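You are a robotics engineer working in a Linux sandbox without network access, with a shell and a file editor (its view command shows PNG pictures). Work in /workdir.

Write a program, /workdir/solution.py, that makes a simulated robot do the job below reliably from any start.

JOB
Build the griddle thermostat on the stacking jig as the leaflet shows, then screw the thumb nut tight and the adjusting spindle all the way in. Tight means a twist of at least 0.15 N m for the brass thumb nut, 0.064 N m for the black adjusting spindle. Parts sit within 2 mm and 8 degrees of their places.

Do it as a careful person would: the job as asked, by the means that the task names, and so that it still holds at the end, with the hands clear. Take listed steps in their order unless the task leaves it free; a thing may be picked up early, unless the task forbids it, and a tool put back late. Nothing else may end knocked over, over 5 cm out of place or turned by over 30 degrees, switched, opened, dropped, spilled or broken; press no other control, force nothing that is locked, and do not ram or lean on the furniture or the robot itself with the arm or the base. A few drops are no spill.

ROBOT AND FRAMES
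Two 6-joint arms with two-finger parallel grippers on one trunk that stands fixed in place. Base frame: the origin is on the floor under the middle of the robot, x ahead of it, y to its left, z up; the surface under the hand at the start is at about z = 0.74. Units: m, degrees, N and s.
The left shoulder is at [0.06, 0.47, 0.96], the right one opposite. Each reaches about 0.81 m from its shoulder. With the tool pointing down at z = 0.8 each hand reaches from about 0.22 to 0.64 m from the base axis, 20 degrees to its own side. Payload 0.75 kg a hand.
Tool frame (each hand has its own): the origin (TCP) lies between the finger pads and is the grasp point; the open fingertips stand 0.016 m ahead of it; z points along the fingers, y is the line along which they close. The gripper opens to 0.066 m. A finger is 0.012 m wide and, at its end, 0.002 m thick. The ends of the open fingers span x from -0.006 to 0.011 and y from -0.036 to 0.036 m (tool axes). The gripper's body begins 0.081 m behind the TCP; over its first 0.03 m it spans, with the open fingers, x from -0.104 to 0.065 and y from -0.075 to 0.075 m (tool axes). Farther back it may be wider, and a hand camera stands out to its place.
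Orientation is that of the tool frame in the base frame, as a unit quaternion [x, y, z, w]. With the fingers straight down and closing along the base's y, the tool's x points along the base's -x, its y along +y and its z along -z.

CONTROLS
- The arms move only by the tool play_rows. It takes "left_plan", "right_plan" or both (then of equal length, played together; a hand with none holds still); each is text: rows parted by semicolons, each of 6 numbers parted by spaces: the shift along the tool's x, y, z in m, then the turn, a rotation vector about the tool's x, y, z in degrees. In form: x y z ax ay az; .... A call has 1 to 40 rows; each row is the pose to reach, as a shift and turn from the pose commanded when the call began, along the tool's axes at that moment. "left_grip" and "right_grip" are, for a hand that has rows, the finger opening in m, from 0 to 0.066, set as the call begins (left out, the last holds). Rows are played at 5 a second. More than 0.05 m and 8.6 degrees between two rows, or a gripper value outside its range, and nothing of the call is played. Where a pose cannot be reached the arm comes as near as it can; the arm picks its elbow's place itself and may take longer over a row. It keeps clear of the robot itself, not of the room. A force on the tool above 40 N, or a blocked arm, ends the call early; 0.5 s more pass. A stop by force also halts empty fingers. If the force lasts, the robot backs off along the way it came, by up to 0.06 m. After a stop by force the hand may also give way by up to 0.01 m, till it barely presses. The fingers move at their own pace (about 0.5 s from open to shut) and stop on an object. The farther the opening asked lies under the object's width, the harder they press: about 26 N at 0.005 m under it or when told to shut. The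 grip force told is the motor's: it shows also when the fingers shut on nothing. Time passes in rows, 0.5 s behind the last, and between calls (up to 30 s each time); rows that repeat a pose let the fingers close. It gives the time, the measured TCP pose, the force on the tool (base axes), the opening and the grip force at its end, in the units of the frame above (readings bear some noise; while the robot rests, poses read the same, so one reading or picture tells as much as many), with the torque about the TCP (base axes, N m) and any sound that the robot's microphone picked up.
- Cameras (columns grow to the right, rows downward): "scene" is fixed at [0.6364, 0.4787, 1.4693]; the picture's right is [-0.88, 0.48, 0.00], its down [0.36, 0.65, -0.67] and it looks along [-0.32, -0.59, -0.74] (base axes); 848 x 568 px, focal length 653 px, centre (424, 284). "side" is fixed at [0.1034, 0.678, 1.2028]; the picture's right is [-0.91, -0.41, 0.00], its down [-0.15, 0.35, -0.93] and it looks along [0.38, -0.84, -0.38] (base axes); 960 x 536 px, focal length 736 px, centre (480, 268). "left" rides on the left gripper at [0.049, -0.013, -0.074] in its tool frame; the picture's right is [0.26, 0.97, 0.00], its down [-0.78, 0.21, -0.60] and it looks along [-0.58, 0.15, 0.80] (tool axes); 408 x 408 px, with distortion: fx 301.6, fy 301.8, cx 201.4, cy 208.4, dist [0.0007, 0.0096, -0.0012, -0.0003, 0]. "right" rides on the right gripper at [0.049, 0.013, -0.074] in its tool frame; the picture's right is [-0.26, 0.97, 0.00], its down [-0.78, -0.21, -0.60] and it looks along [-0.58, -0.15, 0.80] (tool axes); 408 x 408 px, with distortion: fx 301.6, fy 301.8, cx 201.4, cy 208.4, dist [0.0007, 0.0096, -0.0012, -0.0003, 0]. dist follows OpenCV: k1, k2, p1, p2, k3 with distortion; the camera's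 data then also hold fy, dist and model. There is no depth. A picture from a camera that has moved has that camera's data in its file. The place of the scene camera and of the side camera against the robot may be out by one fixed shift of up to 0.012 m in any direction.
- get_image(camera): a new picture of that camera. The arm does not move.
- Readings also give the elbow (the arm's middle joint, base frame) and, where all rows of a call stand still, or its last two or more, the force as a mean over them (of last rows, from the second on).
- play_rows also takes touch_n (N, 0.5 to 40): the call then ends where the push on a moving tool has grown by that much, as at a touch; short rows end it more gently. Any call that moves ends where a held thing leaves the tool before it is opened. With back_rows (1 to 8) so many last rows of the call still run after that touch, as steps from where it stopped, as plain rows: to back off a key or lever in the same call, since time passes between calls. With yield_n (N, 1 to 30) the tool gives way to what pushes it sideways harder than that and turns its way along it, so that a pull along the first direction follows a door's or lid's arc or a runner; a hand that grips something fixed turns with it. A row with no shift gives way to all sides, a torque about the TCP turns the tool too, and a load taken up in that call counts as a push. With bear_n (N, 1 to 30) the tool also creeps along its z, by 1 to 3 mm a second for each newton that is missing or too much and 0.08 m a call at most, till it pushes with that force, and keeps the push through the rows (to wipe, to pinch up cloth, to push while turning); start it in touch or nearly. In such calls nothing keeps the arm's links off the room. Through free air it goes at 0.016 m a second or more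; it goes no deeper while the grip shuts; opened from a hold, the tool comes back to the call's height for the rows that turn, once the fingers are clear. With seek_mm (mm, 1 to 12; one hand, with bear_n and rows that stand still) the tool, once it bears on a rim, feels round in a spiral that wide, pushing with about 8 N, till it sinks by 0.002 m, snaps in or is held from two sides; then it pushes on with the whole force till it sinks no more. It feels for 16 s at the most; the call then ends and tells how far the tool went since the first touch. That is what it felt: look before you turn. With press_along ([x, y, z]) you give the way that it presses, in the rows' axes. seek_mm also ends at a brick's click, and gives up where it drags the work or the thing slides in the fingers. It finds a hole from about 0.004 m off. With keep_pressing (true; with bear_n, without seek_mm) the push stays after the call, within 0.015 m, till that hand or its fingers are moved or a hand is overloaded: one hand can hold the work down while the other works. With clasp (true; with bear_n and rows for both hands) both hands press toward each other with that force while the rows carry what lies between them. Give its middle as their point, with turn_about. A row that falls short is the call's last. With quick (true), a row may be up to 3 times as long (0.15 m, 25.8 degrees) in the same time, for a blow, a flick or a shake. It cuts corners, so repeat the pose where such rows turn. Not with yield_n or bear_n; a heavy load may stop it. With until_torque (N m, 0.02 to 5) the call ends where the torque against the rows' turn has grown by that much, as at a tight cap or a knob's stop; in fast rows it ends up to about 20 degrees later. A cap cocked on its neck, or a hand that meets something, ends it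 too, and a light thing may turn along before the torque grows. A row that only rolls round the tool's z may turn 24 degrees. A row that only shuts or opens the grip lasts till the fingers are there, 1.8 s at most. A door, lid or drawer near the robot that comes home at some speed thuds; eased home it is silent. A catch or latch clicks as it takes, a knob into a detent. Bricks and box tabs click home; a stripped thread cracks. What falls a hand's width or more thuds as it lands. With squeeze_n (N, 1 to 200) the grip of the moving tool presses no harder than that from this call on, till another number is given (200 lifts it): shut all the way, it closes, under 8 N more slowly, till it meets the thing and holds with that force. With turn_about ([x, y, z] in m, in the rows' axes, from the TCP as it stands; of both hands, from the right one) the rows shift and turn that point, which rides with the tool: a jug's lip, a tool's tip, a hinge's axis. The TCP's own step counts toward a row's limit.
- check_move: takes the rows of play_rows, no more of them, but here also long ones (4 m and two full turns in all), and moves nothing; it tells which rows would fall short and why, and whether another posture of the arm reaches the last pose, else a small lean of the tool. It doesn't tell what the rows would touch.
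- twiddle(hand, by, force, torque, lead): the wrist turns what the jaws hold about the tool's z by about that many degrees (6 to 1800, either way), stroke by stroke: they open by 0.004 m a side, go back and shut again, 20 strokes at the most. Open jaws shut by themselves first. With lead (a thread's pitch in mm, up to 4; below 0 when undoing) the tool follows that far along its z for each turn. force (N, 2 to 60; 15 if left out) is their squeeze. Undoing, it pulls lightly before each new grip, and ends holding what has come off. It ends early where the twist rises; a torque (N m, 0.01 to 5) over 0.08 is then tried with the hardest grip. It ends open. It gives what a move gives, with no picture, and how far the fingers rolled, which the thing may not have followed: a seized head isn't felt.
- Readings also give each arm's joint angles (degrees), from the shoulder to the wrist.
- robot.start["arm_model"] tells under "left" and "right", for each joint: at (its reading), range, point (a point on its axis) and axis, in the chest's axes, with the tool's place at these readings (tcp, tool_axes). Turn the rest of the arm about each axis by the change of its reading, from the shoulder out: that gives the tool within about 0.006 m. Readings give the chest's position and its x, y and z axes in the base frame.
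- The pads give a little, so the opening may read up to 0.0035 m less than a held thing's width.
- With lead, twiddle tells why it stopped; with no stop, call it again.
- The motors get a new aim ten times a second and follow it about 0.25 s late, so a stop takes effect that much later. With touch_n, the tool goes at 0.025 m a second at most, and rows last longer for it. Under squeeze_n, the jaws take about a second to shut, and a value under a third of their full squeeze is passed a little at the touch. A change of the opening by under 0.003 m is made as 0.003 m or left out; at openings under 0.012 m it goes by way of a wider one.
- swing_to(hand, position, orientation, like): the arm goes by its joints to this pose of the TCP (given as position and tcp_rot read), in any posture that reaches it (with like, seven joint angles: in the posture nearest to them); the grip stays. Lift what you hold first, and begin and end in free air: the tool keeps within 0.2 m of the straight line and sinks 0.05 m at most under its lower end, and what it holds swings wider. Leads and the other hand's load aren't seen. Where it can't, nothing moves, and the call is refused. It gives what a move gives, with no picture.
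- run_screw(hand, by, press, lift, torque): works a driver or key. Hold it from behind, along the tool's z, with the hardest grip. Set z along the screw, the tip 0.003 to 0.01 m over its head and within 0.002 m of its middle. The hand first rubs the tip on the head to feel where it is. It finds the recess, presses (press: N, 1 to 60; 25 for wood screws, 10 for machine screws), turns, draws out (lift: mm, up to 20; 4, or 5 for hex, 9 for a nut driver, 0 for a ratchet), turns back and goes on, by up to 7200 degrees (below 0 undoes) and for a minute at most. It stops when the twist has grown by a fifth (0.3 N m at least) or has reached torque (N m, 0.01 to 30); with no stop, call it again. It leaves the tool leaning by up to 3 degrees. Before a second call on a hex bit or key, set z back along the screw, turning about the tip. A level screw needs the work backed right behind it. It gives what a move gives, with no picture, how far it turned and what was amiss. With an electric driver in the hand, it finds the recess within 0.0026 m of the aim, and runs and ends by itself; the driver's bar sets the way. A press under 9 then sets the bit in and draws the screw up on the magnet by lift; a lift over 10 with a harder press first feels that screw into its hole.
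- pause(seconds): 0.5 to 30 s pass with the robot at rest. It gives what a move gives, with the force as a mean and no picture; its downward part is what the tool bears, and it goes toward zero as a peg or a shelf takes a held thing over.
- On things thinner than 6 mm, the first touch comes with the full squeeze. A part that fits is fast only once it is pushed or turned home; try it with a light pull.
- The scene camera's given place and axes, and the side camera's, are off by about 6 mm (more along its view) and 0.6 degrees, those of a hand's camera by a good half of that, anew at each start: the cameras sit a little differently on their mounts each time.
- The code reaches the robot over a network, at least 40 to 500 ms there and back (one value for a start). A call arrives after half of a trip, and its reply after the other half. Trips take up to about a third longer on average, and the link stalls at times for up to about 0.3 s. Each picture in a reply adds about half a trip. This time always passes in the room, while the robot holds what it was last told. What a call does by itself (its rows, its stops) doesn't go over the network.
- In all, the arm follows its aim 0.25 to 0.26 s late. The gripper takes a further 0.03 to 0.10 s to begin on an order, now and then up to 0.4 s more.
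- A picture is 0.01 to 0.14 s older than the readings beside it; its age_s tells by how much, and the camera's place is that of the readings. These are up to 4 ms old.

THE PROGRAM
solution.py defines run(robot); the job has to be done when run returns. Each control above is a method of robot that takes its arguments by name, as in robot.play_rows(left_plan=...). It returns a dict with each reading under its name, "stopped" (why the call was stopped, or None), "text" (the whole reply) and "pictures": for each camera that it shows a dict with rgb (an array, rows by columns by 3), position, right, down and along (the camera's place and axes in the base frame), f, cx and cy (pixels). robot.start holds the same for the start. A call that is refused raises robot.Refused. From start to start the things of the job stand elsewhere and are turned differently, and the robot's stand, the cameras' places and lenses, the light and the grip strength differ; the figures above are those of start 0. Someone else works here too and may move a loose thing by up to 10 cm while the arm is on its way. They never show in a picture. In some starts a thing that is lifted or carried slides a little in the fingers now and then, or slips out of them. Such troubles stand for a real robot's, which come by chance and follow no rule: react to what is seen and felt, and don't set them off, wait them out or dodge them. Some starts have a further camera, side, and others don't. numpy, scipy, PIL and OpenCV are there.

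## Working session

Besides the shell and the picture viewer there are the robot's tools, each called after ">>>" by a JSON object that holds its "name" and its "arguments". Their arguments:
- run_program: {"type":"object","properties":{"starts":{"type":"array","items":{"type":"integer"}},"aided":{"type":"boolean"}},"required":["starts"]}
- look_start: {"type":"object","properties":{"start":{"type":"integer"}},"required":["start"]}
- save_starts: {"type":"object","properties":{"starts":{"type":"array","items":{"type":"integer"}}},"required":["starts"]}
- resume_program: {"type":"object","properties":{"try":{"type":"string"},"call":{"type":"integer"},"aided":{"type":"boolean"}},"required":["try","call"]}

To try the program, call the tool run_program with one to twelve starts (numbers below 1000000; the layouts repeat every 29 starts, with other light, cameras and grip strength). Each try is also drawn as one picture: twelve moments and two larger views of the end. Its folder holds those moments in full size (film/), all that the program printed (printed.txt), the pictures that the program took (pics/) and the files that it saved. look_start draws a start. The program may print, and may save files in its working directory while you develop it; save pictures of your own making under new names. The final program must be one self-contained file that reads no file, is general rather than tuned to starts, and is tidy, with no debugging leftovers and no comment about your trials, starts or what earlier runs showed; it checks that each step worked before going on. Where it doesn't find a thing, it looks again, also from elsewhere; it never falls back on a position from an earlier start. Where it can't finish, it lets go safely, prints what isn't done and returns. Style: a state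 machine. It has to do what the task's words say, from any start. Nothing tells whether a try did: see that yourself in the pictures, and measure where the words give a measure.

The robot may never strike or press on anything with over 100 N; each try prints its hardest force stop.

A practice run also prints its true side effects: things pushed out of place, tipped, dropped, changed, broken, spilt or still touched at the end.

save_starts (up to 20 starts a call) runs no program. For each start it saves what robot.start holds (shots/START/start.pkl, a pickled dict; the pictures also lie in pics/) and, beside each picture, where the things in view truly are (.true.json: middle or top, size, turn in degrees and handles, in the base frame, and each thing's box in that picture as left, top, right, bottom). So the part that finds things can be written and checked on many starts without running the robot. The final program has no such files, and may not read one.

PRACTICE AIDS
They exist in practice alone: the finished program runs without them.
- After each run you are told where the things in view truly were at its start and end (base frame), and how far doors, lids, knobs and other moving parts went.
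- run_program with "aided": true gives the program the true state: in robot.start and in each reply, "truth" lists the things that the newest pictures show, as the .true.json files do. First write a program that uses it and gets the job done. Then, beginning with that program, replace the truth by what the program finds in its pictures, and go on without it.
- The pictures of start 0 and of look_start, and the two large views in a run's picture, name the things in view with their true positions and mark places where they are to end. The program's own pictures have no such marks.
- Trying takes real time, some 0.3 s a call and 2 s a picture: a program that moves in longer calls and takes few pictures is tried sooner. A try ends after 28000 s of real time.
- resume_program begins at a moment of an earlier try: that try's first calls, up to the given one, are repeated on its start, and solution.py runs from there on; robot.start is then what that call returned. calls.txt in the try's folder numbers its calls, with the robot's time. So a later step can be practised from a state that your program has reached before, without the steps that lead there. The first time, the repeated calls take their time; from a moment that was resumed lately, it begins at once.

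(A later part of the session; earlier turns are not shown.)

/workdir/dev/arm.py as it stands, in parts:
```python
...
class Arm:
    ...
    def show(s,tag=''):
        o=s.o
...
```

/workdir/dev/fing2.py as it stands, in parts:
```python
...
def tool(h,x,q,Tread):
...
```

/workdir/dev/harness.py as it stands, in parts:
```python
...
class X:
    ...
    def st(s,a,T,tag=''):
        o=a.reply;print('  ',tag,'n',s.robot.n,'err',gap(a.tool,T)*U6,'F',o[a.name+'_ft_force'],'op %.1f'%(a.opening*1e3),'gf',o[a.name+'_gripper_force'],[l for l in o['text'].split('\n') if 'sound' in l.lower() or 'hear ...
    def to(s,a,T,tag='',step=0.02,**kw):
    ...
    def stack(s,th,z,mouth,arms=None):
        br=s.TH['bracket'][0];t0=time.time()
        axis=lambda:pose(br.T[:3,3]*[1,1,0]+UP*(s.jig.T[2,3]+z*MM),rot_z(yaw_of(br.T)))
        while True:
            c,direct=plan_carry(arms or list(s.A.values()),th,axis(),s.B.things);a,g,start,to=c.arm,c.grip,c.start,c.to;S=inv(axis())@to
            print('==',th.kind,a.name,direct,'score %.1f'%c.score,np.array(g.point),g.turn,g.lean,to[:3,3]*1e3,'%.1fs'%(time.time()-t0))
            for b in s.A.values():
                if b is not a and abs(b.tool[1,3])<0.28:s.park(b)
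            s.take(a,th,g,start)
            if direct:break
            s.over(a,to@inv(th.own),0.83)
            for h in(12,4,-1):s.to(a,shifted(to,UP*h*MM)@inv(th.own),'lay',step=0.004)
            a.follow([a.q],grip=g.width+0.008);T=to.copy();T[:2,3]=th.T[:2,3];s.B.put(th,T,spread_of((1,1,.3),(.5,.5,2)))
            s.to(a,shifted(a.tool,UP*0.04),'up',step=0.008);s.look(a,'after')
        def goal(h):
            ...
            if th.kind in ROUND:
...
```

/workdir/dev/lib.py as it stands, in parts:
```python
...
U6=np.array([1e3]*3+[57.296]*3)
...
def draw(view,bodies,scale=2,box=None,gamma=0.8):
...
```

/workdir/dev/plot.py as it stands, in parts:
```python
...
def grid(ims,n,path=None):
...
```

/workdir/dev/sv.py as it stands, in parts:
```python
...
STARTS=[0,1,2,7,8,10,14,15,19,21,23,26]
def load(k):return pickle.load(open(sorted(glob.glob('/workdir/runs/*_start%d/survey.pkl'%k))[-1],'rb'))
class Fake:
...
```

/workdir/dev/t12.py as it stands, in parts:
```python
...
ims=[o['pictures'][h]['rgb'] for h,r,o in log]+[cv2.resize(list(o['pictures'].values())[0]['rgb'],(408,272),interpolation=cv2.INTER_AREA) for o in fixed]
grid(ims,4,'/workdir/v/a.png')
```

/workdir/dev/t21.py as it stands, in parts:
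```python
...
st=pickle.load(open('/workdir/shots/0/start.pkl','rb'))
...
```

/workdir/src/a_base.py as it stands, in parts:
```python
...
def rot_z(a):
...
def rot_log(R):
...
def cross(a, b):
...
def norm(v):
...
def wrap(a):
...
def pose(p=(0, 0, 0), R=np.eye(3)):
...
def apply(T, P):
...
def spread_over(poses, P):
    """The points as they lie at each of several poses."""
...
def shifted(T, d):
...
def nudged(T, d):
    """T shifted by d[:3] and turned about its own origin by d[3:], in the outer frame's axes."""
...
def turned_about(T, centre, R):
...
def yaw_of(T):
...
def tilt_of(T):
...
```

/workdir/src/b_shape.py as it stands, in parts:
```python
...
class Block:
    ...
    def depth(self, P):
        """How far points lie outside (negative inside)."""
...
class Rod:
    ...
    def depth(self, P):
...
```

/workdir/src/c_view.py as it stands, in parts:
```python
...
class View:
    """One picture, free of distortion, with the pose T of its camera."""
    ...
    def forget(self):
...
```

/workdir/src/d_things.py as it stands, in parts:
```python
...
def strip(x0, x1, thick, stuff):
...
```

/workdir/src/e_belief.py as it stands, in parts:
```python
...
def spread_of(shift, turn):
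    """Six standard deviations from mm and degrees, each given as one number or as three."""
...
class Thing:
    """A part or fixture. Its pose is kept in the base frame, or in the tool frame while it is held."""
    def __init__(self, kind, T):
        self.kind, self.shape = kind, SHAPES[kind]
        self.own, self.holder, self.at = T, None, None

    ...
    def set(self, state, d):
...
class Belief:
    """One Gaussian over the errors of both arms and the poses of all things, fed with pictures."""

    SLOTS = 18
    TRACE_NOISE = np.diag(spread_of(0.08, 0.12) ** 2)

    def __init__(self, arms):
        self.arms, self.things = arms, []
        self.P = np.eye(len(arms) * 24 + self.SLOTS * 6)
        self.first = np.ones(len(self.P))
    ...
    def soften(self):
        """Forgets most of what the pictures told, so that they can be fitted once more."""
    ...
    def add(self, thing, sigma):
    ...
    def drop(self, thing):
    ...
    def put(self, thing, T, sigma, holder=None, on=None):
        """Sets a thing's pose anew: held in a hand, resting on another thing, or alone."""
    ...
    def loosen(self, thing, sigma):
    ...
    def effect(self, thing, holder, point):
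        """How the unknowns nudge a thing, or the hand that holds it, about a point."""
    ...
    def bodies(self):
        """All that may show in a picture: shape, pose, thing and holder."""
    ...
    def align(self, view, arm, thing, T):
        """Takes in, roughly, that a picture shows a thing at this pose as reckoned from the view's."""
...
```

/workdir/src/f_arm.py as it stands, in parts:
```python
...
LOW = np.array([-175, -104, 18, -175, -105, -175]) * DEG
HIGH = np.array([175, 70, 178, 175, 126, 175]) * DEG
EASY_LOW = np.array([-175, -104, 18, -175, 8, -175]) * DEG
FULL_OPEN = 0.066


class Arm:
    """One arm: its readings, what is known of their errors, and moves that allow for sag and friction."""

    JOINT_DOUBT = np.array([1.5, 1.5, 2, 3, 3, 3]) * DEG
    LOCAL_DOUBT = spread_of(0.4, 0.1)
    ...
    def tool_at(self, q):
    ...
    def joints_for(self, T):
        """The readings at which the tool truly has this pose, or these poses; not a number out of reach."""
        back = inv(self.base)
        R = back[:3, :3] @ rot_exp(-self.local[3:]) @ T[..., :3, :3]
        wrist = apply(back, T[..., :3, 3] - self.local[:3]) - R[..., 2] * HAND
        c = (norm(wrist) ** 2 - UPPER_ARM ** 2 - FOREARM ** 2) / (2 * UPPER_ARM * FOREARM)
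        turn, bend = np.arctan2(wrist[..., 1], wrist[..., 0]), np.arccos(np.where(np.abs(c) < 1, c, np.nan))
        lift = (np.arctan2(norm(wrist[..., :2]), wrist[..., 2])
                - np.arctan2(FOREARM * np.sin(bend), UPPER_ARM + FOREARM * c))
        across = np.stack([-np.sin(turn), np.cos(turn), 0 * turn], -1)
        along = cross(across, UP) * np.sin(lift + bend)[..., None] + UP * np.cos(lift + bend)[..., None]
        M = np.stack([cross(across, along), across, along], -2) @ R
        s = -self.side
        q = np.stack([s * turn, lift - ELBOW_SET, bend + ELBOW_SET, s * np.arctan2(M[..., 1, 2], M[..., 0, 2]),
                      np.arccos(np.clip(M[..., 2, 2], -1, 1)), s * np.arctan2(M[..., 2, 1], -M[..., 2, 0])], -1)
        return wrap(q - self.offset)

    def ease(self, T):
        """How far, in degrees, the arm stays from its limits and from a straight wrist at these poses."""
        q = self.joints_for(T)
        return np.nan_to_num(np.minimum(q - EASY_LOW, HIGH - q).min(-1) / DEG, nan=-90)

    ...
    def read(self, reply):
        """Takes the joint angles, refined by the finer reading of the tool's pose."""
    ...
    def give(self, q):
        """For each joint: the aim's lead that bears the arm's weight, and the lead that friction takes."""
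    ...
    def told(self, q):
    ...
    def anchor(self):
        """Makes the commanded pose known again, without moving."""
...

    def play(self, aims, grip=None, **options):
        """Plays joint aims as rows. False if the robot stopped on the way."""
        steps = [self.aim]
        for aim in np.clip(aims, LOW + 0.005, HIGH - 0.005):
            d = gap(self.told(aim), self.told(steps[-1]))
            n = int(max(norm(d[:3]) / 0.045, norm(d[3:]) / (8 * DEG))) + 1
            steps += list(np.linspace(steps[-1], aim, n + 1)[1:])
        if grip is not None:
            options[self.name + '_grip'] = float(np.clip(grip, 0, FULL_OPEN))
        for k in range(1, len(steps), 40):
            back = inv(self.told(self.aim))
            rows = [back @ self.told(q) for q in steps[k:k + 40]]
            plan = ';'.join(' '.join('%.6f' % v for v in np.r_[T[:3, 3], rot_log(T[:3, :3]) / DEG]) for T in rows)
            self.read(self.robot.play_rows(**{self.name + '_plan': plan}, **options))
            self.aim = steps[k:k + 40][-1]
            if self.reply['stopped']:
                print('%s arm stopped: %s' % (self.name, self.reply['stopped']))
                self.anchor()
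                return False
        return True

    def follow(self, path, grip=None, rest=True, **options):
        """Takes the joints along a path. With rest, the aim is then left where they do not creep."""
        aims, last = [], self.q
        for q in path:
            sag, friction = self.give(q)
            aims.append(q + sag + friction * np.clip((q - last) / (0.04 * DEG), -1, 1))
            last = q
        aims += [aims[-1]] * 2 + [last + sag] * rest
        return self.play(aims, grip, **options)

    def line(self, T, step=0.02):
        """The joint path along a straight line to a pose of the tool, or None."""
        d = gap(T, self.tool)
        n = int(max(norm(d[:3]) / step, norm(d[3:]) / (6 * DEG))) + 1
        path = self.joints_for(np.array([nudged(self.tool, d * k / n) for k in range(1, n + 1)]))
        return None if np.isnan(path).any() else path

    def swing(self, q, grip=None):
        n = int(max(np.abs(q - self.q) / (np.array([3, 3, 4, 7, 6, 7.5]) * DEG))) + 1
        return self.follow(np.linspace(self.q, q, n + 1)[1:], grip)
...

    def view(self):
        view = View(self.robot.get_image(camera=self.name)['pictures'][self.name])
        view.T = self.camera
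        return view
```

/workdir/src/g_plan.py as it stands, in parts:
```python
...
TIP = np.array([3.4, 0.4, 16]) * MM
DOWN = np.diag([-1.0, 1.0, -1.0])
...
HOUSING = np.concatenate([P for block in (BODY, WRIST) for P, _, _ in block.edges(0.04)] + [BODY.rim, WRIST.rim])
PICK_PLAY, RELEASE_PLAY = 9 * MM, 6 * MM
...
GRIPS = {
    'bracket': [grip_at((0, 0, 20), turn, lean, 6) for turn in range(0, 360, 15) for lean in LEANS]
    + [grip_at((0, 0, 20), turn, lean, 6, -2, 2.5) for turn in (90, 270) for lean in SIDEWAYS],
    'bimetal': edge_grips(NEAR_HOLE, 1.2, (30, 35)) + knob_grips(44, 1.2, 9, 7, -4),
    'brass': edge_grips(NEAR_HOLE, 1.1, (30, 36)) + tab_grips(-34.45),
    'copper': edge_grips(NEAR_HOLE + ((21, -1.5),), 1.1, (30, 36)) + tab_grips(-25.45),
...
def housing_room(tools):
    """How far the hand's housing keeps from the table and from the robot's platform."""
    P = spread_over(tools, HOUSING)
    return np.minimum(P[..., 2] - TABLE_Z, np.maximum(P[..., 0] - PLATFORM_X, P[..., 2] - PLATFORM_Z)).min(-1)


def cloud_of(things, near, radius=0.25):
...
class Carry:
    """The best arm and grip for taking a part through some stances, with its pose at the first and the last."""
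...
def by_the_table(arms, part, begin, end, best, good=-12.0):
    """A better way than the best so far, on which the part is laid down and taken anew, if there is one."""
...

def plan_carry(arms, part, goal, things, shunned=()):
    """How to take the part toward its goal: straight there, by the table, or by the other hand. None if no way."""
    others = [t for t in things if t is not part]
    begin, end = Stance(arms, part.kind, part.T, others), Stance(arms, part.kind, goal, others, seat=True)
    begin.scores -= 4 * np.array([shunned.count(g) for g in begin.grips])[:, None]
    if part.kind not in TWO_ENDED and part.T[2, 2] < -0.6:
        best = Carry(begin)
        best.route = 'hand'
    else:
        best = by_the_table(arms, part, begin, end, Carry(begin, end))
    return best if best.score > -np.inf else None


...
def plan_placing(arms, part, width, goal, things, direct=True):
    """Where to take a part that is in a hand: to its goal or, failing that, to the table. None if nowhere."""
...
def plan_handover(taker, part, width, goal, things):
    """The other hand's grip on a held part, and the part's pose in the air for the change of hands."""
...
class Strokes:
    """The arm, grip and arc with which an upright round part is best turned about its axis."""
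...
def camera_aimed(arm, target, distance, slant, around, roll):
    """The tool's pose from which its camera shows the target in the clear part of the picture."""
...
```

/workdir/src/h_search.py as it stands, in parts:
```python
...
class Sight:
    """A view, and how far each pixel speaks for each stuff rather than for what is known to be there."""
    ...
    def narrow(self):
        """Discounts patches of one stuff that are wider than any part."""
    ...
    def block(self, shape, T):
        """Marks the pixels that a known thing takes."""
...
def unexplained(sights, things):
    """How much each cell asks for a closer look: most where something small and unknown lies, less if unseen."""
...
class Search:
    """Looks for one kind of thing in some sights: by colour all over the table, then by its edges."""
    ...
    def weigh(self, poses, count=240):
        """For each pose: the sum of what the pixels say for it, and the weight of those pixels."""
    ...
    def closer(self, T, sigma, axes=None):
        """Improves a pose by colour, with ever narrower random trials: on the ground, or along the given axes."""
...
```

```bash
cd /workdir && python3 - <<'E'
s=open('/workdir/src/f_arm.py').read()
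s=s.replace('''        return np.nan_to_num(np.minimum(q - EASY_LOW, HIGH - q).min(-1) / DEG, nan=-90)''','''        return np.nan_to_num((np.minimum(q - EASY_LOW, HIGH - q) * [1, 3, 1, 1, 1, 1]).min(-1) / DEG, nan=-90)''')
s=s.replace('''FULL_OPEN = 0.066

''','''FULL_OPEN = 0.066


class Stuck(Exception):
    """A move could not be made as it was planned."""

''')
old=s[s.index("    def play(self, aims"):s.index("    def view(self)")]
new='''    def play(self, aims, grip=None, **options):
        """Plays joint aims as rows."""
        steps = [self.aim]
        for aim in np.clip(aims, LOW + 0.005, HIGH - 0.005):
            d = gap(self.told(aim), self.told(steps[-1]))
            n = int(max(norm(d[:3]) / 0.045, norm(d[3:]) / (8 * DEG))) + 1
            steps += list(np.linspace(steps[-1], aim, n + 1)[1:])
        if grip is not None:
            options[self.name + '_grip'] = float(np.clip(grip, 0, FULL_OPEN))
        for k in range(1, len(steps), 40):
            back = inv(self.told(self.aim))
            rows = [back @ self.told(q) for q in steps[k:k + 40]]
            plan = ';'.join(' '.join('%.6f' % v for v in np.r_[T[:3, 3], rot_log(T[:3, :3]) / DEG]) for T in rows)
            self.read(self.robot.play_rows(**{self.name + '_plan': plan}, **options))
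            self.aim, stopped = steps[k:k + 40][-1], self.reply['stopped']
            if stopped:
                self.anchor()
                raise Stuck(stopped)

    def follow(self, path, grip=None, wait=0, rest=True, **options):
        """Takes the joints along a path, after some rows of waiting. With rest, they are left so as not to creep."""
        aims, last = [self.aim] * wait, self.q
        for q in path:
            sag, friction = self.give(q)
            aims.append(q + sag + friction * np.clip((q - last) / (0.04 * DEG), -1, 1))
            last = q
        aims += [aims[-1]] * 2
        if rest and last[2] > 38 * DEG:
            aims.append(last + sag)
        self.play(aims, grip, **options)

    def path_through(self, tools):
        path = self.joints_for(np.array(tools))
        if not np.abs(np.diff(np.r_[[self.q], path], axis=0)).max() < 50 * DEG:
            raise Stuck('out of reach')
        return path

    def glide(self, T, step=0.008, **options):
        """Takes the tool along a straight line."""
        d = gap(T, self.tool)
        n = int(max(norm(d[:3]) / step, norm(d[3:]) / (5 * DEG))) + 1
        self.follow(self.path_through([nudged(self.tool, d * k / n) for k in range(1, n + 1)]), **options)

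    def jaws(self, opening, **options):
        self.play([self.aim] * 4, opening, **options)

'''
s=s.replace(old,new)
open('/workdir/src/f_arm.py','w').write(s)
s=open('/workdir/src/e_belief.py').read()
s=s.replace("self.own, self.holder, self.at = T, None, None","self.own, self.holder, self.at, self.fixed = T, None, None, kind not in GRIPS")
open('/workdir/src/e_belief.py','w').write(s)
E
cat > src/i_bench.py <<'E'
# ---------------------------------------------------------------- keeping track of the bench

PLATFORM = (SHAPES['platform'], pose(), None)
FINGERTIPS = np.array([[x, y, 16] for x in (-2, 9) for y in (-36, 0, 36)]) * MM
# Points of the table to look at, for the left arm, each with the camera's slant and roll.
SURVEY = ((0.54, 0.02, 22, 20), (0.34, 0.02, 10, 320), (0.3, 0.2, 0, 270), (0.38, 0.38, 0, 200),
          (0.56, 0.2, 15, 220), (0.46, 0.08, 35, 180))


class Shot:
    """A hand camera's picture with the readings that go with it."""

    def __init__(self, arm):
        self.arm, self.view, self.reply, self.jigs = arm, arm.view(), arm.reply, None


class Bench:
    """Both arms, the things on the table, and the looking that keeps their poses known."""

    def __init__(self, robot):
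        self.arms = [Arm(robot, name) for name in ('left', 'right')]
        self.belief = Belief(self.arms)
        self.things = self.belief.things
        self.random = np.random.default_rng(1)
        self.parked = set()

    def other(self, arm):
        return self.arms[arm is self.arms[0]]

    def known(self, kind):
        return [t for t in self.things if t.kind == kind]

    # Getting about.

    def extent(self, arm):
        return np.concatenate([FINGERTIPS, HOUSING] + [apply(t.own, t.shape.hull) for t in self.things if t.holder is arm])

    def ceiling(self):
        """The height over which nothing on the table is in the way, but for the leaflet."""
        return 0.012 + max([apply(t.T, t.shape.hull)[:, 2].max() for t in self.things
                            if not t.holder and t.kind != 'leaflet'] + [0.8])

    def headroom(self, arm, tools):
        P = spread_over(tools, self.extent(arm))
        room = np.minimum(P[..., 2] - self.ceiling(), np.maximum(P[..., 0] - PLATFORM_X, P[..., 2] - PLATFORM_Z) - 0.015)
        for leaflet in self.known('leaflet'):
            room = np.minimum(room, leaflet.shape.depth(apply(inv(leaflet.T), P)) - 0.02)
        return room.min(-1)

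    def over(self, arm, T):
        """The pose straight above T at which the hand and its load are clear of the things on the table."""
        return shifted(T, UP * max(self.ceiling() + 0.004 - apply(T, self.extent(arm))[:, 2].min(), 0))

    def rise(self, arm):
        T = self.over(arm, arm.tool)
        height = T[2, 3] - arm.tool[2, 3]
        if height > 0.008 and arm.ease(T) > 0:
            arm.glide(T)
        elif height > 0.008:
            arm.follow(np.linspace(arm.q, arm.q + np.array([0, -2.2, 0.3, 0, 0, 0]) * height, 8)[1:])

    def swing(self, arm, T, grip=None):
        """Takes the hand from free air to free air by the joints, in as high a bow as is needed."""
        self.rise(arm)
        self.parked.discard(arm)
        q = arm.joints_for(T)
        if not arm.ease(T) > 0:
            raise Stuck('out of reach')
        n = int(max(np.abs(q - arm.q) / (np.array([3, 3, 4, 7, 6, 7.5]) * DEG))) + 4
        share = np.linspace(0, 1, n + 1)[1:, None]
        along = 0.5 * share + 0.25 * (1 - np.cos(np.pi * share))
        paths = [arm.q + (q - arm.q) * along + np.sin(np.pi * share) * np.array([0, -lift, fold, 0, 0, 0]) * DEG
                 for lift, fold in ((0, 0), (3, 0), (7, 0), (12, 0), (14, 14), (24, 24), (24, 0))]
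        enough = min(self.headroom(arm, np.array([arm.tool, T])).min(), 0) - 2 * MM
        rooms = [min(self.headroom(arm, np.array([arm.tool_at(q) for q in path])).min(), enough) for path in paths]
        arm.follow(paths[np.argmax(rooms)], grip)

    def park(self, arm):
        if arm not in self.parked:
            self.swing(arm, pose([0.27, 0.38 * arm.side, 0.99], DOWN), FULL_OPEN)
            self.parked.add(arm)

    def travel(self, arm, T, grip=None):
        self.park(self.other(arm))
        self.swing(arm, T, grip)

    # Looking.

    def look(self, arm):
        return self.belief.observe(arm.view(), arm)

    def shoot(self, target, distance, slant, turn=0, roll=None, arms=None):
        """Takes a shot of a point, as nearly as can be from this distance, slant and turn off the arm's own side."""
        options = np.array(list(itertools.product((0, 0.03, 0.06), (0, 12, 24, 36), (1, 0.5, 0), range(0, 360, 20))))
        best = []
        for arm in arms or self.arms:
            side = np.arctan2(*(arm.shoulder - target)[1::-1])
            tools = np.array([camera_aimed(arm, target, distance + farther, (slant + more) * DEG,
                                           side + share * turn * arm.side * DEG, spin * DEG)
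                              for farther, more, share, spin in options])
            ease, room = arm.ease(tools), self.headroom(arm, tools)
            way = np.abs(wrap((options[:, 3] - roll) * DEG)) * 3 if roll is not None else norm(arm.joints_for(tools) - arm.q)
            score = (np.minimum(ease, 16) - options[:, :2] @ (120, 0.2) + options[:, 2] * abs(turn) * 0.06
                     - np.nan_to_num(way) - 4 * (arm in self.parked))
            score[(ease < 4) | (room < 0)] = -np.inf
            best.append((score.max(), arm, tools[score.argmax()]))
        score, arm, T = max(best, key=lambda b: b[0])
        if score == -np.inf:
            return []
        self.travel(arm, T, FULL_OPEN)
        return [Shot(arm)]

    def sweep(self):
        """Shots of all the table that the arms work on."""
        return [shot for arm in self.arms for x, y, slant, roll in SURVEY
                for shot in self.shoot(np.array([x, y * arm.side, TABLE_Z]), 0.27, slant, 0, roll, [arm])]

    def recalled(self, shots):
        """Goes through shots, each with its arm as it stood then."""
        now = [arm.reply for arm in self.arms]
        for shot in shots:
            shot.arm.read(shot.reply)
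            shot.view.T = shot.arm.camera
            yield shot
        for arm, reply in zip(self.arms, now):
            arm.read(reply)

    def sights(self, shots):
        return [Sight(shot.view, [PLATFORM] + [b[:3] for b in self.belief.bodies() if b[3] in (None, shot.arm)])
                for shot in self.recalled(shots)]

    def calibrate(self, shots, afresh=False):
        if afresh:
            self.belief.soften()
        for shot in self.recalled(shots):
            self.belief.observe(shot.view, shot.arm)

    # Finding things.

    def spot_jig(self, shots):
        """Looks for the jig in each shot by itself. Gives the shots that agree, each with its find, the best first."""
        for shot in shots:
            if shot.jigs is None:
                finds = Search('jig', self.sights([shot]), [], self.random).finds()
                clear = finds and finds[0].edges > 0.4 and finds[0].colour > 0.45
                shot.jigs = [f for f in finds if f.worth > finds[0].worth - 0.25] if clear else []
                shot.view.forget()

        def support(T):
            near = [(shot, [f for f in shot.jigs if norm(gap(f.T, T) / spread_of(70, 14)) < 1]) for shot in shots]
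            return sorted([(shot, finds[0]) for shot, finds in near if finds], key=lambda pair: -pair[1].worth)

        return max([support(shot.jigs[0].T) for shot in shots if shot.jigs], default=[],
                   key=lambda pairs: sum(f.worth for _, f in pairs))

    def find_jig(self, shots):
        """Finds the jig and brings both arms into line with it. Adds to the shots. False if it does not show."""
        agreed = self.spot_jig(shots)
        if not agreed:
            return False
        middle = apply(agreed[0][1].T, SHAPES['jig'].centre)
        for arm in self.arms[::-1]:
            for slant, turn, roll in ((5, 0, 90), (30, 40, 300), (30, -40, 180)):
                shots += self.shoot(middle, 0.22, slant, turn, roll, [arm])
        agreed = self.spot_jig(shots)
        seen = [inv(shot.view.T) @ find.T for shot, find in agreed]
        jig = self.belief.add(Thing('jig', agreed[0][1].T), spread_of((40, 40, 0.05), (0.03, 0.03, 8)))
        for shot, T in zip(self.recalled([shot for shot, _ in agreed]), seen):
            self.belief.align(shot.view, shot.arm, jig, shot.view.T @ T)
            if shot is agreed[-1][0]:
                break
        self.calibrate([shot for shot, _ in agreed])
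        self.belief.drop(jig)
        return bool(self.find(['jig'], shots, 0.3, [jig.T]))

    def find(self, kinds, shots, least=0.5, hints=()):
        """Looks for things in shots and takes up those that show, the clearest first. Gives the new things."""
        sights, wanted, found = self.sights(shots), list(kinds), []
        for sight in sights if kinds[0] in GRIPS else ():
            sight.narrow()
        searches = {kind: (LeafletSearch if kind == 'leaflet' else Search)(kind, sights, self.things, self.random)
                    for kind in kinds}
        while wanted and sights:
            finds = [f for kind in dict.fromkeys(wanted) for f in searches[kind].finds(hints)
                     if f.edges > least and f.colour > max(0.9 - 1.2 * f.edges, 0.05)]
            before, spoilt = len(found), set()
            for find in sorted(finds, key=lambda f: -f.worth - 3 * SHAPES[f.kind].reach):
                if find.kind not in wanted or find.kind in spoilt:
                    continue
                if searches[find.kind].weigh(find.T[None])[1][0] < 0.55 * find.weight:
                    spoilt |= {find.kind} - {t.kind for t in found}
                    continue
                wanted.remove(find.kind)
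                found.append(self.belief.add(Thing(find.kind, find.T), find.sigma))
                for sight in sights:
                    sight.block(found[-1].shape, find.T)
            if len(found) == before:
                break
        for shot in shots:
            shot.view.forget()
        return found

    def seek(self, kinds, shots, least, rounds):
        """Finds things, taking more shots of what is not yet accounted for while some are missing."""
        wanted, interest = list(kinds), np.exp(-norm(CELLS[..., :2] - (0.42, 0)) ** 2 / 0.4)
        for attempt in range(rounds + 1):
            for thing in self.find(wanted, shots, least - 0.08 * attempt / rounds):
                wanted.remove(thing.kind)
            if not wanted or attempt == rounds:
                break
            need = unexplained(self.sights(shots), self.things)
            for k in range(3):
                spot = CELLS[np.unravel_index((need * interest).argmax(), need.shape)]
                more = self.shoot(spot, 0.2, 12 * k, 40 - 40 * (attempt % 3))
                self.calibrate(more)
                shots += more
                interest *= 1 - 0.65 * np.exp(-(norm(CELLS - spot) / 0.07) ** 2)

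    def find_again(self, part):
        """Takes a part's pose anew from fresh shots of where it was and of the table around. None if it is gone."""
        self.belief.drop(part)
        middle = np.r_[apply(part.T, part.shape.centre)[:2], TABLE_Z + 0.01]
        for distance, views in ((0.18, ((5, 0, None), (30, 45, None))), (0.28, ((5, 0, 60), (15, -45, 200), (15, 45, 300)))):
            shots = [shot for view in views for shot in self.shoot(middle, distance, *view)]
            self.calibrate(shots)
            found = self.find([part.kind], shots, 0.5, [part.T])
            if found:
                self.calibrate(shots)
                return found[0]
        return None

    def watch(self, part):
        """Looks at a part in the hand, where it may have slid. Gives the match."""
        arm, view = part.holder, part.holder.view()
        self.belief.loosen(part, spread_of((0.4, 0.15, 0.4), (0.5, 1, 0.5)))
        match = self.belief.observe(view, arm).get(part, 0)
        if match < 0.5:
            hand = [b[:3] for b in self.belief.bodies() if b[2] is None and b[3] is arm]
            search = Search(part.kind, [Sight(view, hand)], [], self.random)
            sigma, axes = spread_of((4, 0.5, 4), (3, 12, 3)), arm.tool[:3, :3]
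            T, edges = max((search.fit(search.closer(part.T, sigma * k, axes), sigma, axes) for k in (0.5, 1, 1.5)),
                           key=lambda fit: fit[1])
            if edges > match + 0.1:
                self.belief.put(part, inv(arm.tool) @ T, spread_of((1, 0.4, 1), 2), holder=arm)
                match = self.belief.observe(view, arm).get(part, 0)
        return match
E
cat > src/j_job.py <<'E'
# ---------------------------------------------------------------- the job

class Step:
    """One step of the leaflet. In mm on the jig: the part's seat, the mouth it must find, and the highest thing under it."""

    def __init__(self, kind, seat, mouth, top=44, along=0, lead=0):
        self.kind, self.seat, self.mouth, self.top = kind, seat * MM, mouth * MM, top * MM
        self.along, self.lead = along * MM, np.array([lead * MM, 0, 0])


STEPS = (Step('bracket', 0, 5.6, 25.5, lead=-22), Step('bimetal', 2.5, 44), Step('tube', 3.7, 44),
         Step('ring', 3.7, 29.7), Step('brass', 11.7, 29.7), Step('ring', 12.8, 29.7), Step('copper', 20.8, 29.7),
         Step('ring', 21.9, 29.7), Step('bridge', 30.1, 44), Step('nut', 38.6, 44),
         Step('spindle', 35.5, 41.7, 41.7, along=44))
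# For what is screwed: its height when home, the fingertips' height on it (mm) and the squeeze (N).
SCREWED = {'nut': (32.55, 5.5, 200), 'spindle': (23.7, 28, 12)}


class Job:
    """The state machine. Each state is a method that gives the next state."""

    def __init__(self, robot):
        self.bench = Bench(robot)
        self.belief, self.things, self.arms = self.bench.belief, self.bench.things, self.bench.arms
        self.steps, self.visits, self.shunned = list(STEPS), {}, []
        self.part = self.carry = self.arm = None

    def run(self):
        state = self.start
        while state:
            key = len(self.steps), state.__name__
            self.visits[key] = self.visits.get(key, 0) + 1
            if self.visits[key] > PATIENCE.get(state.__name__, 10):
                state = self.give_up
            try:
                state = self.enter(state)
            except Stuck as trouble:
                print('%s: %s' % (state.__name__, trouble))
                state = None if state == self.give_up else self.recover

    def enter(self, state):
        return state()

    # What the states go by.

    def loose(self):
        return [t for t in self.things if not t.fixed]

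    def step_of(self, part):
        return next(s for s in self.steps if s.kind == part.kind)

    def seat(self, step, height=None):
        """The pose of a step's part on the stack, on its seat or at another height."""
        jig = self.bench.known('jig')[0].T
        brackets = [t.T for t in self.bench.known('bracket') if t.fixed]
        base = brackets[0] if brackets else jig
        guides = apply(jig, [0.026, 0, 0]) - base[:3, 3]
        yaw = np.arctan2(guides[1], guides[0]) if step.kind in STRIPS[:3] else yaw_of(base)
        T = pose([*base[:2, 3], jig[2, 3]], rot_z(yaw)) @ pose([step.along, 0, step.seat if height is None else height])
        if step.kind == 'spindle':
            for bridge in (t for t in self.bench.known('bridge') if t.fixed):
                T[:2, 3] = apply(bridge.T, [step.along, 0, 0])[:2]
        return T

    def tool_for(self, height):
        """The tool's pose that brings the held part to this height over the jig, turned as planned."""
        spin = pose(self.spin[:3, 3] * [1, 1, 0] + UP * self.spin[2, 3] * (self.spin[2, 2] < 0), self.spin[:3, :3])
        return self.seat(self.steps[0], height) @ spin @ inv(self.part.own)

    def gripping(self):
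        return self.arm.opening > self.width - min(5 * MM, self.width / 2) or self.width < 3 * MM

    def watch(self):
        if not self.gripping() or self.bench.watch(self.part) < 0.25:
            raise Stuck('the %s is not in the hand as it should be' % self.part.kind)

    def take_hold(self, arm, width):
        """Shuts the jaws on the part, which they draw to their middle."""
        self.arm, self.width = arm, width
        arm.jaws(0, squeeze_n=200)
        own = inv(arm.tool) @ self.part.T
        own[1, 3] -= apply(own @ self.grip.T, TIP)[1] - TIP[1]
        self.belief.put(self.part, own, spread_of((1, 0.5, 1), (3, 4, 2)), holder=arm)

    def let_go(self, T, sigma, on=None):
        self.arm.jaws(self.width + RELEASE_PLAY)
        self.belief.put(self.part, T, sigma, on=on)
        self.bench.rise(self.arm)

    def close_in(self, arm, goal, away):
        """Brings the open hand to a pose that goes with the part's, looking on the way. False if it does not show."""
        for distance in (0.04, 0.014):
            arm.glide(shifted(goal(), away * distance))
            if self.bench.look(arm).get(self.part, 0) < 0.35:
                return False
        arm.glide(shifted(goal(), away * 0.004), 0.004)
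        for _ in range(3):
            arm.glide(shifted(goal(), away * -0.0003), 0.002)
            miss = gap(arm.tool, goal())[:3]
            if norm(cross(miss, away)) < 1.2 * MM and -1.5 * MM < miss @ away < 0.7 * MM:
                break
        return True

    # The states.

    def start(self):
        for arm in self.arms:
            arm.anchor()
        return self.survey_fixtures

    def survey_fixtures(self):
        """Finds the jig, the holders and the leaflet, and learns from them how far the arms' readings are off."""
        bench = self.bench
        for thing in list(self.things):
            self.belief.drop(thing)
        self.shots = bench.sweep()
        if not bench.find_jig(self.shots):
            return self.survey_fixtures
        bench.calibrate(self.shots, afresh=True)
        bench.find(['leaflet'], self.shots, -1)
        bench.seek(['tray', 'rack'], self.shots, 0.35, 2)
        bench.calibrate(self.shots, afresh=True)
        return self.survey_parts

    def survey_parts(self):
        bench = self.bench
        for part in self.loose():
            self.belief.drop(part)
        shots, self.shots = self.shots, []
        if not shots:
            shots = bench.sweep()
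            bench.calibrate(shots)
        for holder in bench.known('tray') + bench.known('rack'):
            more = [shot for view in ((5, 0), (25, 45)) for shot in bench.shoot(holder.T[:3, 3], 0.21, *view)]
            bench.calibrate(more)
            shots += more
        bench.seek([s.kind for s in self.steps], shots, 0.5, 5)
        bench.calibrate(shots, afresh=len(self.steps) == len(STEPS))
        return self.choose

    def choose(self):
        """Picks the part to move next: one that lies on the jig, or else the next step's."""
        if not self.steps:
            return self.finish
        jig, loose = self.bench.known('jig')[0], self.loose()
        wanted = [t for t in loose if t.kind == self.steps[0].kind]
        on_jig = [t for t in loose if jig.shape.solids[0].depth(apply(inv(jig.T), t.shape.P @ t.T[:3, :3].T + t.T[:3, 3])
                                                                * [1, 1, 0]).min() < 3 * MM
                  and apply(t.T, t.shape.hull)[:, 2].max() > jig.T[2, 3] + MM and t.kind not in ('tube',)]
        if not wanted:
            return self.survey_parts

        def crowding(part):
            return norm(apply(part.T, part.shape.P[::8])[:, None] - cloud_of(
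                [t for t in self.things if t is not part], part.T[:3, 3], 1)[::3]).min()

        self.part = (on_jig or [max(wanted, key=crowding)])[0]
        return self.locate

    def locate(self):
        self.part = self.bench.find_again(self.part)
        return self.plan if self.part else self.survey_parts

    def plan(self):
        step = self.step_of(self.part)
        self.carry = plan_carry(self.arms, self.part, self.seat(step), self.things, step is self.steps[0], self.shunned)
        return self.pick if self.carry else self.locate

    def pick(self):
        arm, part, self.grip = self.carry.arm, self.part, self.carry.grip
        self.arm = arm
        if part.kind in ROUND:
            self.belief.put(part, self.carry.start, spread_of((1, 1, 0.15), 0.2) if abs(part.T[2, 2]) > 0.999
                            else spread_of(1, 2))
        self.belief.loosen(part, spread_of((1.5, 1.5, 0), (0, 0, 2 * (abs(part.T[2, 2]) < 0.999 or part.kind not in ROUND))))
        self.bench.travel(arm, self.bench.over(arm, shifted(part.T @ self.grip.T, 0.04 * UP)), self.grip.width + PICK_PLAY)
        if not self.close_in(arm, lambda: part.T @ self.grip.T, UP):
            return self.locate
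        self.shunned.append(self.grip)
        self.take_hold(arm, self.grip.width)
        if self.gripping():
            arm.glide(shifted(arm.tool, 0.03 * UP), 0.006)
        self.watch()
        self.shunned.pop()
        return self.hand_over if self.carry.route == 'hand' else self.route

    def hand_over(self):
        """Passes the part to the other hand, which takes it from its upper side."""
        giver, taker, part, width = self.arm, self.bench.other(self.arm), self.part, self.width
        self.grip, air = plan_handover(taker, part, width, self.seat(self.step_of(part)), self.things)
        if self.grip is None:
            return self.route
        self.bench.travel(giver, air @ inv(part.own))
        self.watch()
        self.bench.swing(taker, part.T @ self.grip.T @ pose([0, 0, -0.07]), self.grip.width + PICK_PLAY)
        self.bench.look(taker)
        if not self.close_in(taker, lambda: part.T @ self.grip.T, -taker.tool[:3, 2]):
            taker.glide(taker.tool @ pose([0, 0, -0.06]))
            return self.hand_over
        self.take_hold(taker, self.grip.width)
        giver.jaws(width + PICK_PLAY)
        giver.glide(giver.tool @ pose([0, 0, -0.07]))
        self.bench.park(giver)
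        self.watch()
        return self.route

    def route(self):
        """Decides, from how the part lies in the hand, whether it can go on the stack or must be laid down."""
        step = self.step_of(self.part)
        direct = step is self.steps[0] and self.visits[len(self.steps), 'route'] % 4 > 0
        self.carry = plan_placing(self.arms, self.part, self.width, self.seat(step), self.things, direct)
        if self.carry is None:
            return self.give_up
        self.spin = inv(self.seat(step)) @ self.carry.to
        return self.thread if self.carry.route == 'goal' else self.lay_down

    def lay_down(self):
        arm, part, place = self.arm, self.part, self.carry.to
        self.bench.travel(arm, self.bench.over(arm, place @ inv(part.own)))
        self.watch()
        for height in (12, 4, -1):
            arm.glide(shifted(place, UP * height * MM) @ inv(part.own), 0.004)
        self.let_go(shifted(place, (part.T[:3, 3] - place[:3, 3]) * [1, 1, 0]), spread_of((1, 1, 0.3), (0.5, 0.5, 2)))
        return self.choose

    def thread(self):
        """Brings the part over the stack and feels it onto the stud, the tube, the pin or into the boss."""
        arm, part, step = self.arm, self.part, self.steps[0]
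        self.bench.travel(arm, self.bench.over(arm, self.tool_for(step.top + 0.025)))
        for height in (0.025, 0.008):
            arm.glide(self.tool_for(step.top + height))
            self.watch()
        for attempt in range(9):
            arm.glide(self.tool_for(step.mouth + 0.003 + 0.002 * (part.kind == 'bracket')), 0.004)
            self.watch()
            aside = 0.5 * MM * (attempt > 2) * rot_z(attempt * 2.4)[:, 0]
            if self.dip(apply(self.seat(step, step.mouth), step.lead) + aside):
                return self.lower
        self.bench.rise(arm)
        return self.route

    def dip(self, mouth):
        """Lines the part up by the finest joints and lowers it by the shoulder alone. True if it went past the mouth."""
        arm, part = self.arm, self.part
        lead = self.steps[0].lead + (2 * part.shape.centre if self.spin[2, 2] < 0 else 0)
        for trims_left in range(5, -1, -1):
            point = apply(part.T, lead)
            J = arm.effect(point)[:3, :6]
            third = max((2, 3, 4), key=lambda k: abs(np.linalg.det(J[:, [0, 1, k]])) * (0.2 if k == 2 else 1))
            J = J[:, [0, 1, third]]
            turn = np.linalg.solve(J, mouth - point)
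            miss, height = (np.abs(turn) * norm(J.T))[::2], point[2] - mouth[2]
            if not trims_left or miss.max() < 0.45 * MM and height > 0.3 * MM:
                break
            q = arm.q.copy()
            q[[0, third]] += turn[::2] * (miss > 0.3 * MM)
            height += J[2, ::2] @ turn[::2]
            if height < 0.8 * MM:
                q[1] += (2.5 * MM - height) / J[2, 1]
            arm.follow([q])
        q = arm.q.copy()
        q[1] -= (height + 4.5 * MM) / J[2, 1]
        arm.follow(np.linspace(arm.q, q, 5)[1:], rest=False)
        return apply(part.T, lead)[2] < mouth[2] - 1.7 * MM

    def height_of_part(self):
        return apply(self.part.T, self.part.shape.centre)[2] - self.part.shape.centre[2] - self.bench.known('jig')[0].T[2, 3]

    def lower(self):
        """Takes the part down to its seat, rocking it where it hangs, and lets go of it there."""
        arm, part, step = self.arm, self.part, self.steps[0]
        spare = self.spin[2, 3] - (2 * part.shape.centre[2] if self.spin[2, 2] < 0 else 0)
        target = step.seat + spare
        self.watch()
        for height in np.arange(step.mouth - 0.014, target + 0.003, -0.012):
            arm.glide(self.tool_for(height), 0.003, rest=False)
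        for attempt in range(4):
            for yaw in (1.2, -1.2) * (attempt > 0):
                T = turned_about(self.tool_for(target - 0.002), self.seat(step)[:3, 3], rot_z(yaw * attempt * DEG))
                arm.glide(T, 0.003, rest=False)
            arm.glide(self.tool_for(target - 0.001), 0.003, rest=False)
            self.belief.loosen(part, spread_of(0.3, 1.5))
            self.watch()
            if self.height_of_part() < target + 1.5 * MM:
                break
        else:
            self.bench.rise(arm)
            return self.route
        brackets = [t for t in self.bench.known('bracket') if t.fixed]
        round_part = part.kind in ROUND
        self.let_go(self.seat(step), spread_of((0.3, 0.3, 0.5), (0.5, 0.5, 0.01 if round_part else 1.5)),
                    (brackets or self.bench.known('jig'))[0])
        for bracket in brackets:
            self.belief.loosen(bracket, spread_of((0.3, 0.3, 0), (0, 0, 0.5)))
        return self.check

    def check(self):
        """Looks whether the part sits where it should."""
        part, step = self.part, self.steps[0]
        self.belief.loosen(part, spread_of((0.3, 0.3, 1.5), (2, 2, 0)))
        match = self.bench.look(self.arm).get(part, 0)
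        for shot in self.bench.shoot(self.seat(step)[:3, 3], 0.15, 40, 30, arms=[self.arm]):
            match = max(match, self.belief.observe(shot.view, shot.arm).get(part, 0))
        print('CHECK', part.kind, 'match %.2f' % match, gap(part.T, self.seat(step)) / spread_of(1, 1))
        part.fixed = True
        if part.kind in SCREWED:
            return self.screw
        self.steps.pop(0)
        return self.choose

    def screw(self):
        """Turns the nut or the spindle down stroke by stroke, till it is home and the fingers slip on it."""
        part, step = self.part, self.steps[0]
        home, hold, squeeze = SCREWED[part.kind]
        strokes = Strokes(self.arms, part.kind, self.seat(step, home * MM), hold, [t for t in self.things if t is not part])
        arm, width = strokes.arm, strokes.grip.width
        self.arm = arm
        arc = np.linspace(strokes.arc[0], strokes.arc[-1], len(strokes.arc) // 2 + 1)

        def tools(angles, sink=0.0):
            return strokes.tools(self.seat(step, self.height_of_part() - sink)[:3, 3], angles)

        self.bench.travel(arm, self.bench.over(arm, shifted(tools(arc[:1])[0], 0.04 * UP)), width + PICK_PLAY)
        if not self.close_in(arm, lambda: tools(arc[:1])[0], UP):
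            return self.check
        turned, stops = 0.0, 0
        for count in range(120):
            try:
                arm.follow(arm.path_through(tools(arc[1:], 0.002)), 0, wait=6, rest=False, squeeze_n=squeeze,
                           **({'until_torque': 0.2} if stops < 2 else {}))
            except Stuck as stop:
                print('stop', stop)
                stops += 1
            here = np.abs(arm.joints_for(tools(arc)) - arm.q).sum(1).argmin()
            arm.follow(arm.path_through(tools(arc[here::-1])), width + PICK_PLAY, wait=4, rest=False)
            advance = min((arc[0] - arc[here]) / (2 * np.pi) * MM, max(self.height_of_part() - home * MM, 0))
            part.own = shifted(part.own, -UP * advance)
            self.belief.loosen(part, spread_of((0.1, 0.1, 0.25), (0.3, 0.3, 0)))
            if count % 3 == 2:
                self.bench.look(arm)
            print('STROKE', count, 'height %.2f' % (self.height_of_part() / MM))
            turned = turned + arc[0] - arc[here] if self.height_of_part() < (home + 0.5) * MM else 0
            if stops >= 2:
                stops += 1
            if stops > 3 or turned > 5 * np.pi:
                break
        arm.jaws(width + PICK_PLAY, squeeze_n=200)
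        self.bench.rise(arm)
        self.steps.pop(0)
        return self.choose

    def recover(self):
        """After a move that went wrong: goes on with the part if it is still held, or else looks for it."""
        part = self.part
        if part and part.holder:
            if self.gripping() and self.bench.watch(part) > 0.25:
                self.bench.rise(self.arm)
                return self.route
            self.let_go(part.T, spread_of(3, 10))
        for arm in self.arms:
            self.bench.rise(arm)
        return self.choose if self.bench.known('jig') else self.survey_fixtures

    def give_up(self):
        print('Not done:', ', '.join(step.kind for step in self.steps))
        return self.finish

    def finish(self):
        for arm in self.arms:
            self.bench.park(arm)
        return None


PATIENCE = {'survey_fixtures': 3, 'survey_parts': 4}


def run(robot):
    Job(robot).run()
E
python3 - <<'E'
s=open('/workdir/src/g_plan.py').read()
s=s.replace("def plan_carry(arms, part, goal, things, shunned=()):","def plan_carry(arms, part, goal, things, direct=True, shunned=()):")
s=s.replace('''        best = by_the_table(arms, part, begin, end, Carry(begin, end))
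''','''        best = Carry(begin, end)
        if not direct:
            best.score = -np.inf
        best = by_the_table(arms, part, begin, end, best)
''')
open('/workdir/src/g_plan.py','w').write(s)
s=open('/workdir/src/i_bench.py').read()
s=s.replace('''        for shot, T in zip(self.recalled([shot for shot, _ in agreed]), seen):
            self.belief.align(shot.view, shot.arm, jig, shot.view.T @ T)
            if shot is agreed[-1][0]:
                break
''','''        for k, shot in enumerate(self.recalled([shot for shot, _ in agreed])):
            self.belief.align(shot.view, shot.arm, jig, shot.view.T @ seen[k])
''')
open('/workdir/src/i_bench.py','w').write(s)
E
cat > dev/live.py <<'E'
"""dev wrapper: logging + checkpoints around src"""
import lib
from lib import *
import io,traceback
class Rob:
    def __init__(s,r):s.r=r;s.start=r.start;s.n=0;s.Refused=r.Refused;s.truth={};s.t=0;s.pic=None
    def __getattr__(s,k):
        if k.startswith('__'):raise AttributeError(k)
        f=getattr(s.r,k)
        def g(**kw):
            o=f(**kw);s.n+=1;s.last=o;s.t=o.get('t',s.t)
            if k=='get_image':s.truth=o.get('truth') or []
            else:
                x=[l for l in o['text'].split('\n') if l.strip() and(':' not in l or l.split(':')[0].split('_')[0].split(' ')[0] not in('t','left','right','chest'))]
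                if x or o['stopped']:L('   !! n%d'%s.n,o['stopped'],x)
            return o
        return g
LOG=None;R=None;NL=[0]
def L(*a):print(*a,file=LOG,flush=True)
lib.print=L
def V(d):return '['+' '.join('%.1f'%x for x in d)+']'
def wrap_(cls,name,f):
    o=getattr(cls,name);setattr(cls,name,lambda s,*a,**k:f(o,s,*a,**k))
JOB=[None]
def observe(o,s,view,arm):
    T0=arm.camera;p=JOB[0].part;P0=p.own if p else None;m=o(s,view,arm)
    if JOB[0].cur not in('survey_fixtures','survey_parts'):
        L('    look',NL[0],arm.name[0],'cam',V(gap(arm.camera,T0)*U6),'part',V(gap(p.own,P0)*U6) if p else '',' '.join('%s%s %.2f'%('*'*(t is p),t.kind[:5],x) for t,x in m.items() if t is p or x<.35))
    pickle.dump((NL[0],JOB[0].cur,cv2.imencode('.jpg',view.rgb,[1,93])[1],view.T,view.f,view.c,[(t.kind,t.T) for t in s.things],arm.name,arm.tool,arm.opening),LOOKS);LOOKS.flush();NL[0]+=1
    return m
wrap_(Belief,'observe',observe)
def glide(o,s,T,*a,**k):
    o(s,T,*a,**k);r=s.reply;L('    glide n%d'%R.n,s.name[0],'err',V(gap(s.tool,T)*U6),'F',V(r[s.name+'_ft_force']),'op %.1f'%(s.opening*1e3),'ease %.0f'%s.ease(T))
wrap_(Arm,'glide',glide)
def dip(o,s,mouth):
    n=R.n;ok=o(s,mouth);L('    dip',ok,'trims',R.n-n-1,V((apply(s.part.T,s.steps[0].lead)-mouth)*1e3),'F',V(s.arm.reply[s.arm.name+'_ft_force']));return ok
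wrap_(Job,'dip',dip)
def find(o,s,kinds,shots,*a,**k):
    t0=time.process_time();F=o(s,kinds,shots,*a,**k)
    L('   find',len(kinds),'in',len(shots),':','; '.join('%s %s y%.0f t%.0f'%(t.kind,V(apply(t.T,t.shape.centre)*1e3),yaw_of(t.T)/DEG,tilt_of(t.T)/DEG) for t in F),'%.1fs'%(time.process_time()-t0));return F
wrap_(Bench,'find',find)
def finds(o,s,*a):
    F=o(s,*a)
    if JOB[0].cur=='locate':L('     finds',' | '.join('%s y%.0f t%.0f c%.2f e%.2f w%.2f'%(V(apply(f.T,s.shape.centre)*1e3),yaw_of(f.T)/DEG,tilt_of(f.T)/DEG,f.colour,f.edges,f.worth) for f in F[:3]))
    return F
wrap_(Search,'finds',finds)
SH={id(v):k for k,v in SHAPES.items()}
class Pk(pickle.Pickler):
    def persistent_id(s,o):
        if isinstance(o,Rob):return 'robot'
        if isinstance(o,Shape):return SH.get(id(o))
        if isinstance(o,Step):return 'step%d'%STEPS.index(o)
class Un(pickle.Unpickler):
    def persistent_load(s,k):return R if k=='robot' else STEPS[int(k[4:])] if k[:4]=='step' else SHAPES[k]
def enter(o,s,state):
    s.cur=state.__name__;p=s.part
    L('== %s n%d t%.0f cpu%.0f'%(s.cur,R.n,R.t,time.process_time()),s.steps[0].kind if s.steps else '',p.kind if p else '')
    if s.cur in('choose','thread','screw','hand_over','pick','check'):
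        for a in s.arms:a.reply={k:v for k,v in a.reply.items() if k!='pictures'}
        with open('ck%d_%s.pkl'%(R.n,s.cur),'wb') as f:Pk(f).dump((s,NL[0]))
    nxt=o(s,state);c=s.carry
    if s.cur in('plan','route') and c:
        g=c.grip.T;L('   carry',c.route,c.arm.name,'score %.1f'%c.score,'tip',V(apply(g,TIP)*1e3),'z',np.round(g[:3,2],2),'w%.0f'%(c.grip.width*1e3),'to',V(c.to[:3,3]*1e3),'y%.0f'%(yaw_of(c.to)/DEG))
    return nxt
wrap_(Job,'enter',enter)
def go(robot,ck=None,stop=None):
    global LOG,R,LOOKS
    LOG=open('log.txt','w');LOOKS=open('looks.pkl','wb');R=Rob(robot)
    if ck:
        job,NL[0]=Un(open(ck,'rb')).load();R.n=int(os.path.basename(ck)[2:].split('_')[0])
        for a in job.arms:a.read(robot.start)
        first=job.cur;job.start=getattr(job,first)
    else:job=Job(R)
    JOB[0]=job
    if stop:
        e=Job.enter
        Job.enter=lambda s,st:None if stop(s,st.__name__) else e(s,st)
    try:job.run()
    except Exception:L(traceback.format_exc());print(traceback.format_exc()[-300:])
    print('left',[s.kind for s in job.steps],'n',R.n,'cpu %.0f'%time.process_time(),'repeats',{'%d%s'%(11-k[0],k[1]):v for k,v in job.visits.items() if v>1 and k[1] not in('choose',)})
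E
cat > dev/lk.py <<'E'
"""lk.py RUNDIR i j k ... -> v/a.png with overlays"""
from lib import *
d=glob.glob('/workdir/runs/'+sys.argv[1]+'*')[-1] if '/' not in sys.argv[1] else sys.argv[1];want=[a for a in sys.argv[2:] if a[0]!='-'];f=open(d+'/looks.pkl','rb');ims={};raw='-r' in sys.argv;big='-b' in sys.argv
while 1:
    try:n,cur,jpg,T,ff,c,th,arm,tool,op=pickle.load(f)
    except Exception:break
    if str(n) in want:
        v=View(dict(rgb=cv2.imdecode(jpg,1),f=ff,cx=c[0],cy=c[1],right=T[:3,0],down=T[:3,1],along=T[:3,2],position=T[:3,3]))
        B=[(SHAPES[k],P) for k,P in th if k!='leaflet']+[(FINGERS[s][0],tool@pose([0,s*op/2,0])) for s in(-1,1)]
        im=draw(v,[] if raw else B,2);im=im[100:660,128:688] if not big else cv2.resize(im,(560,560),interpolation=cv2.INTER_AREA)
        im=np.ascontiguousarray(im);cv2.putText(im,'%d %s'%(n,cur),(5,18),0,.6,(255,255,0),2);ims[str(n)]=im
grid([ims[w] for w in want if w in ims],min(3,len(ims)),'/workdir/v/a.png')
E
cat > solution.py <<'E'
import os,sys
os.environ['OPENBLAS_NUM_THREADS']='1'
sys.path.insert(0,'/workdir/dev')
import live
def run(robot):live.go(robot)
E
cd dev && python3 -c "import live" && df -h /workdir | tail -1
```

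```text
/dev/vda        252G  2.5G   79G   3% /
```

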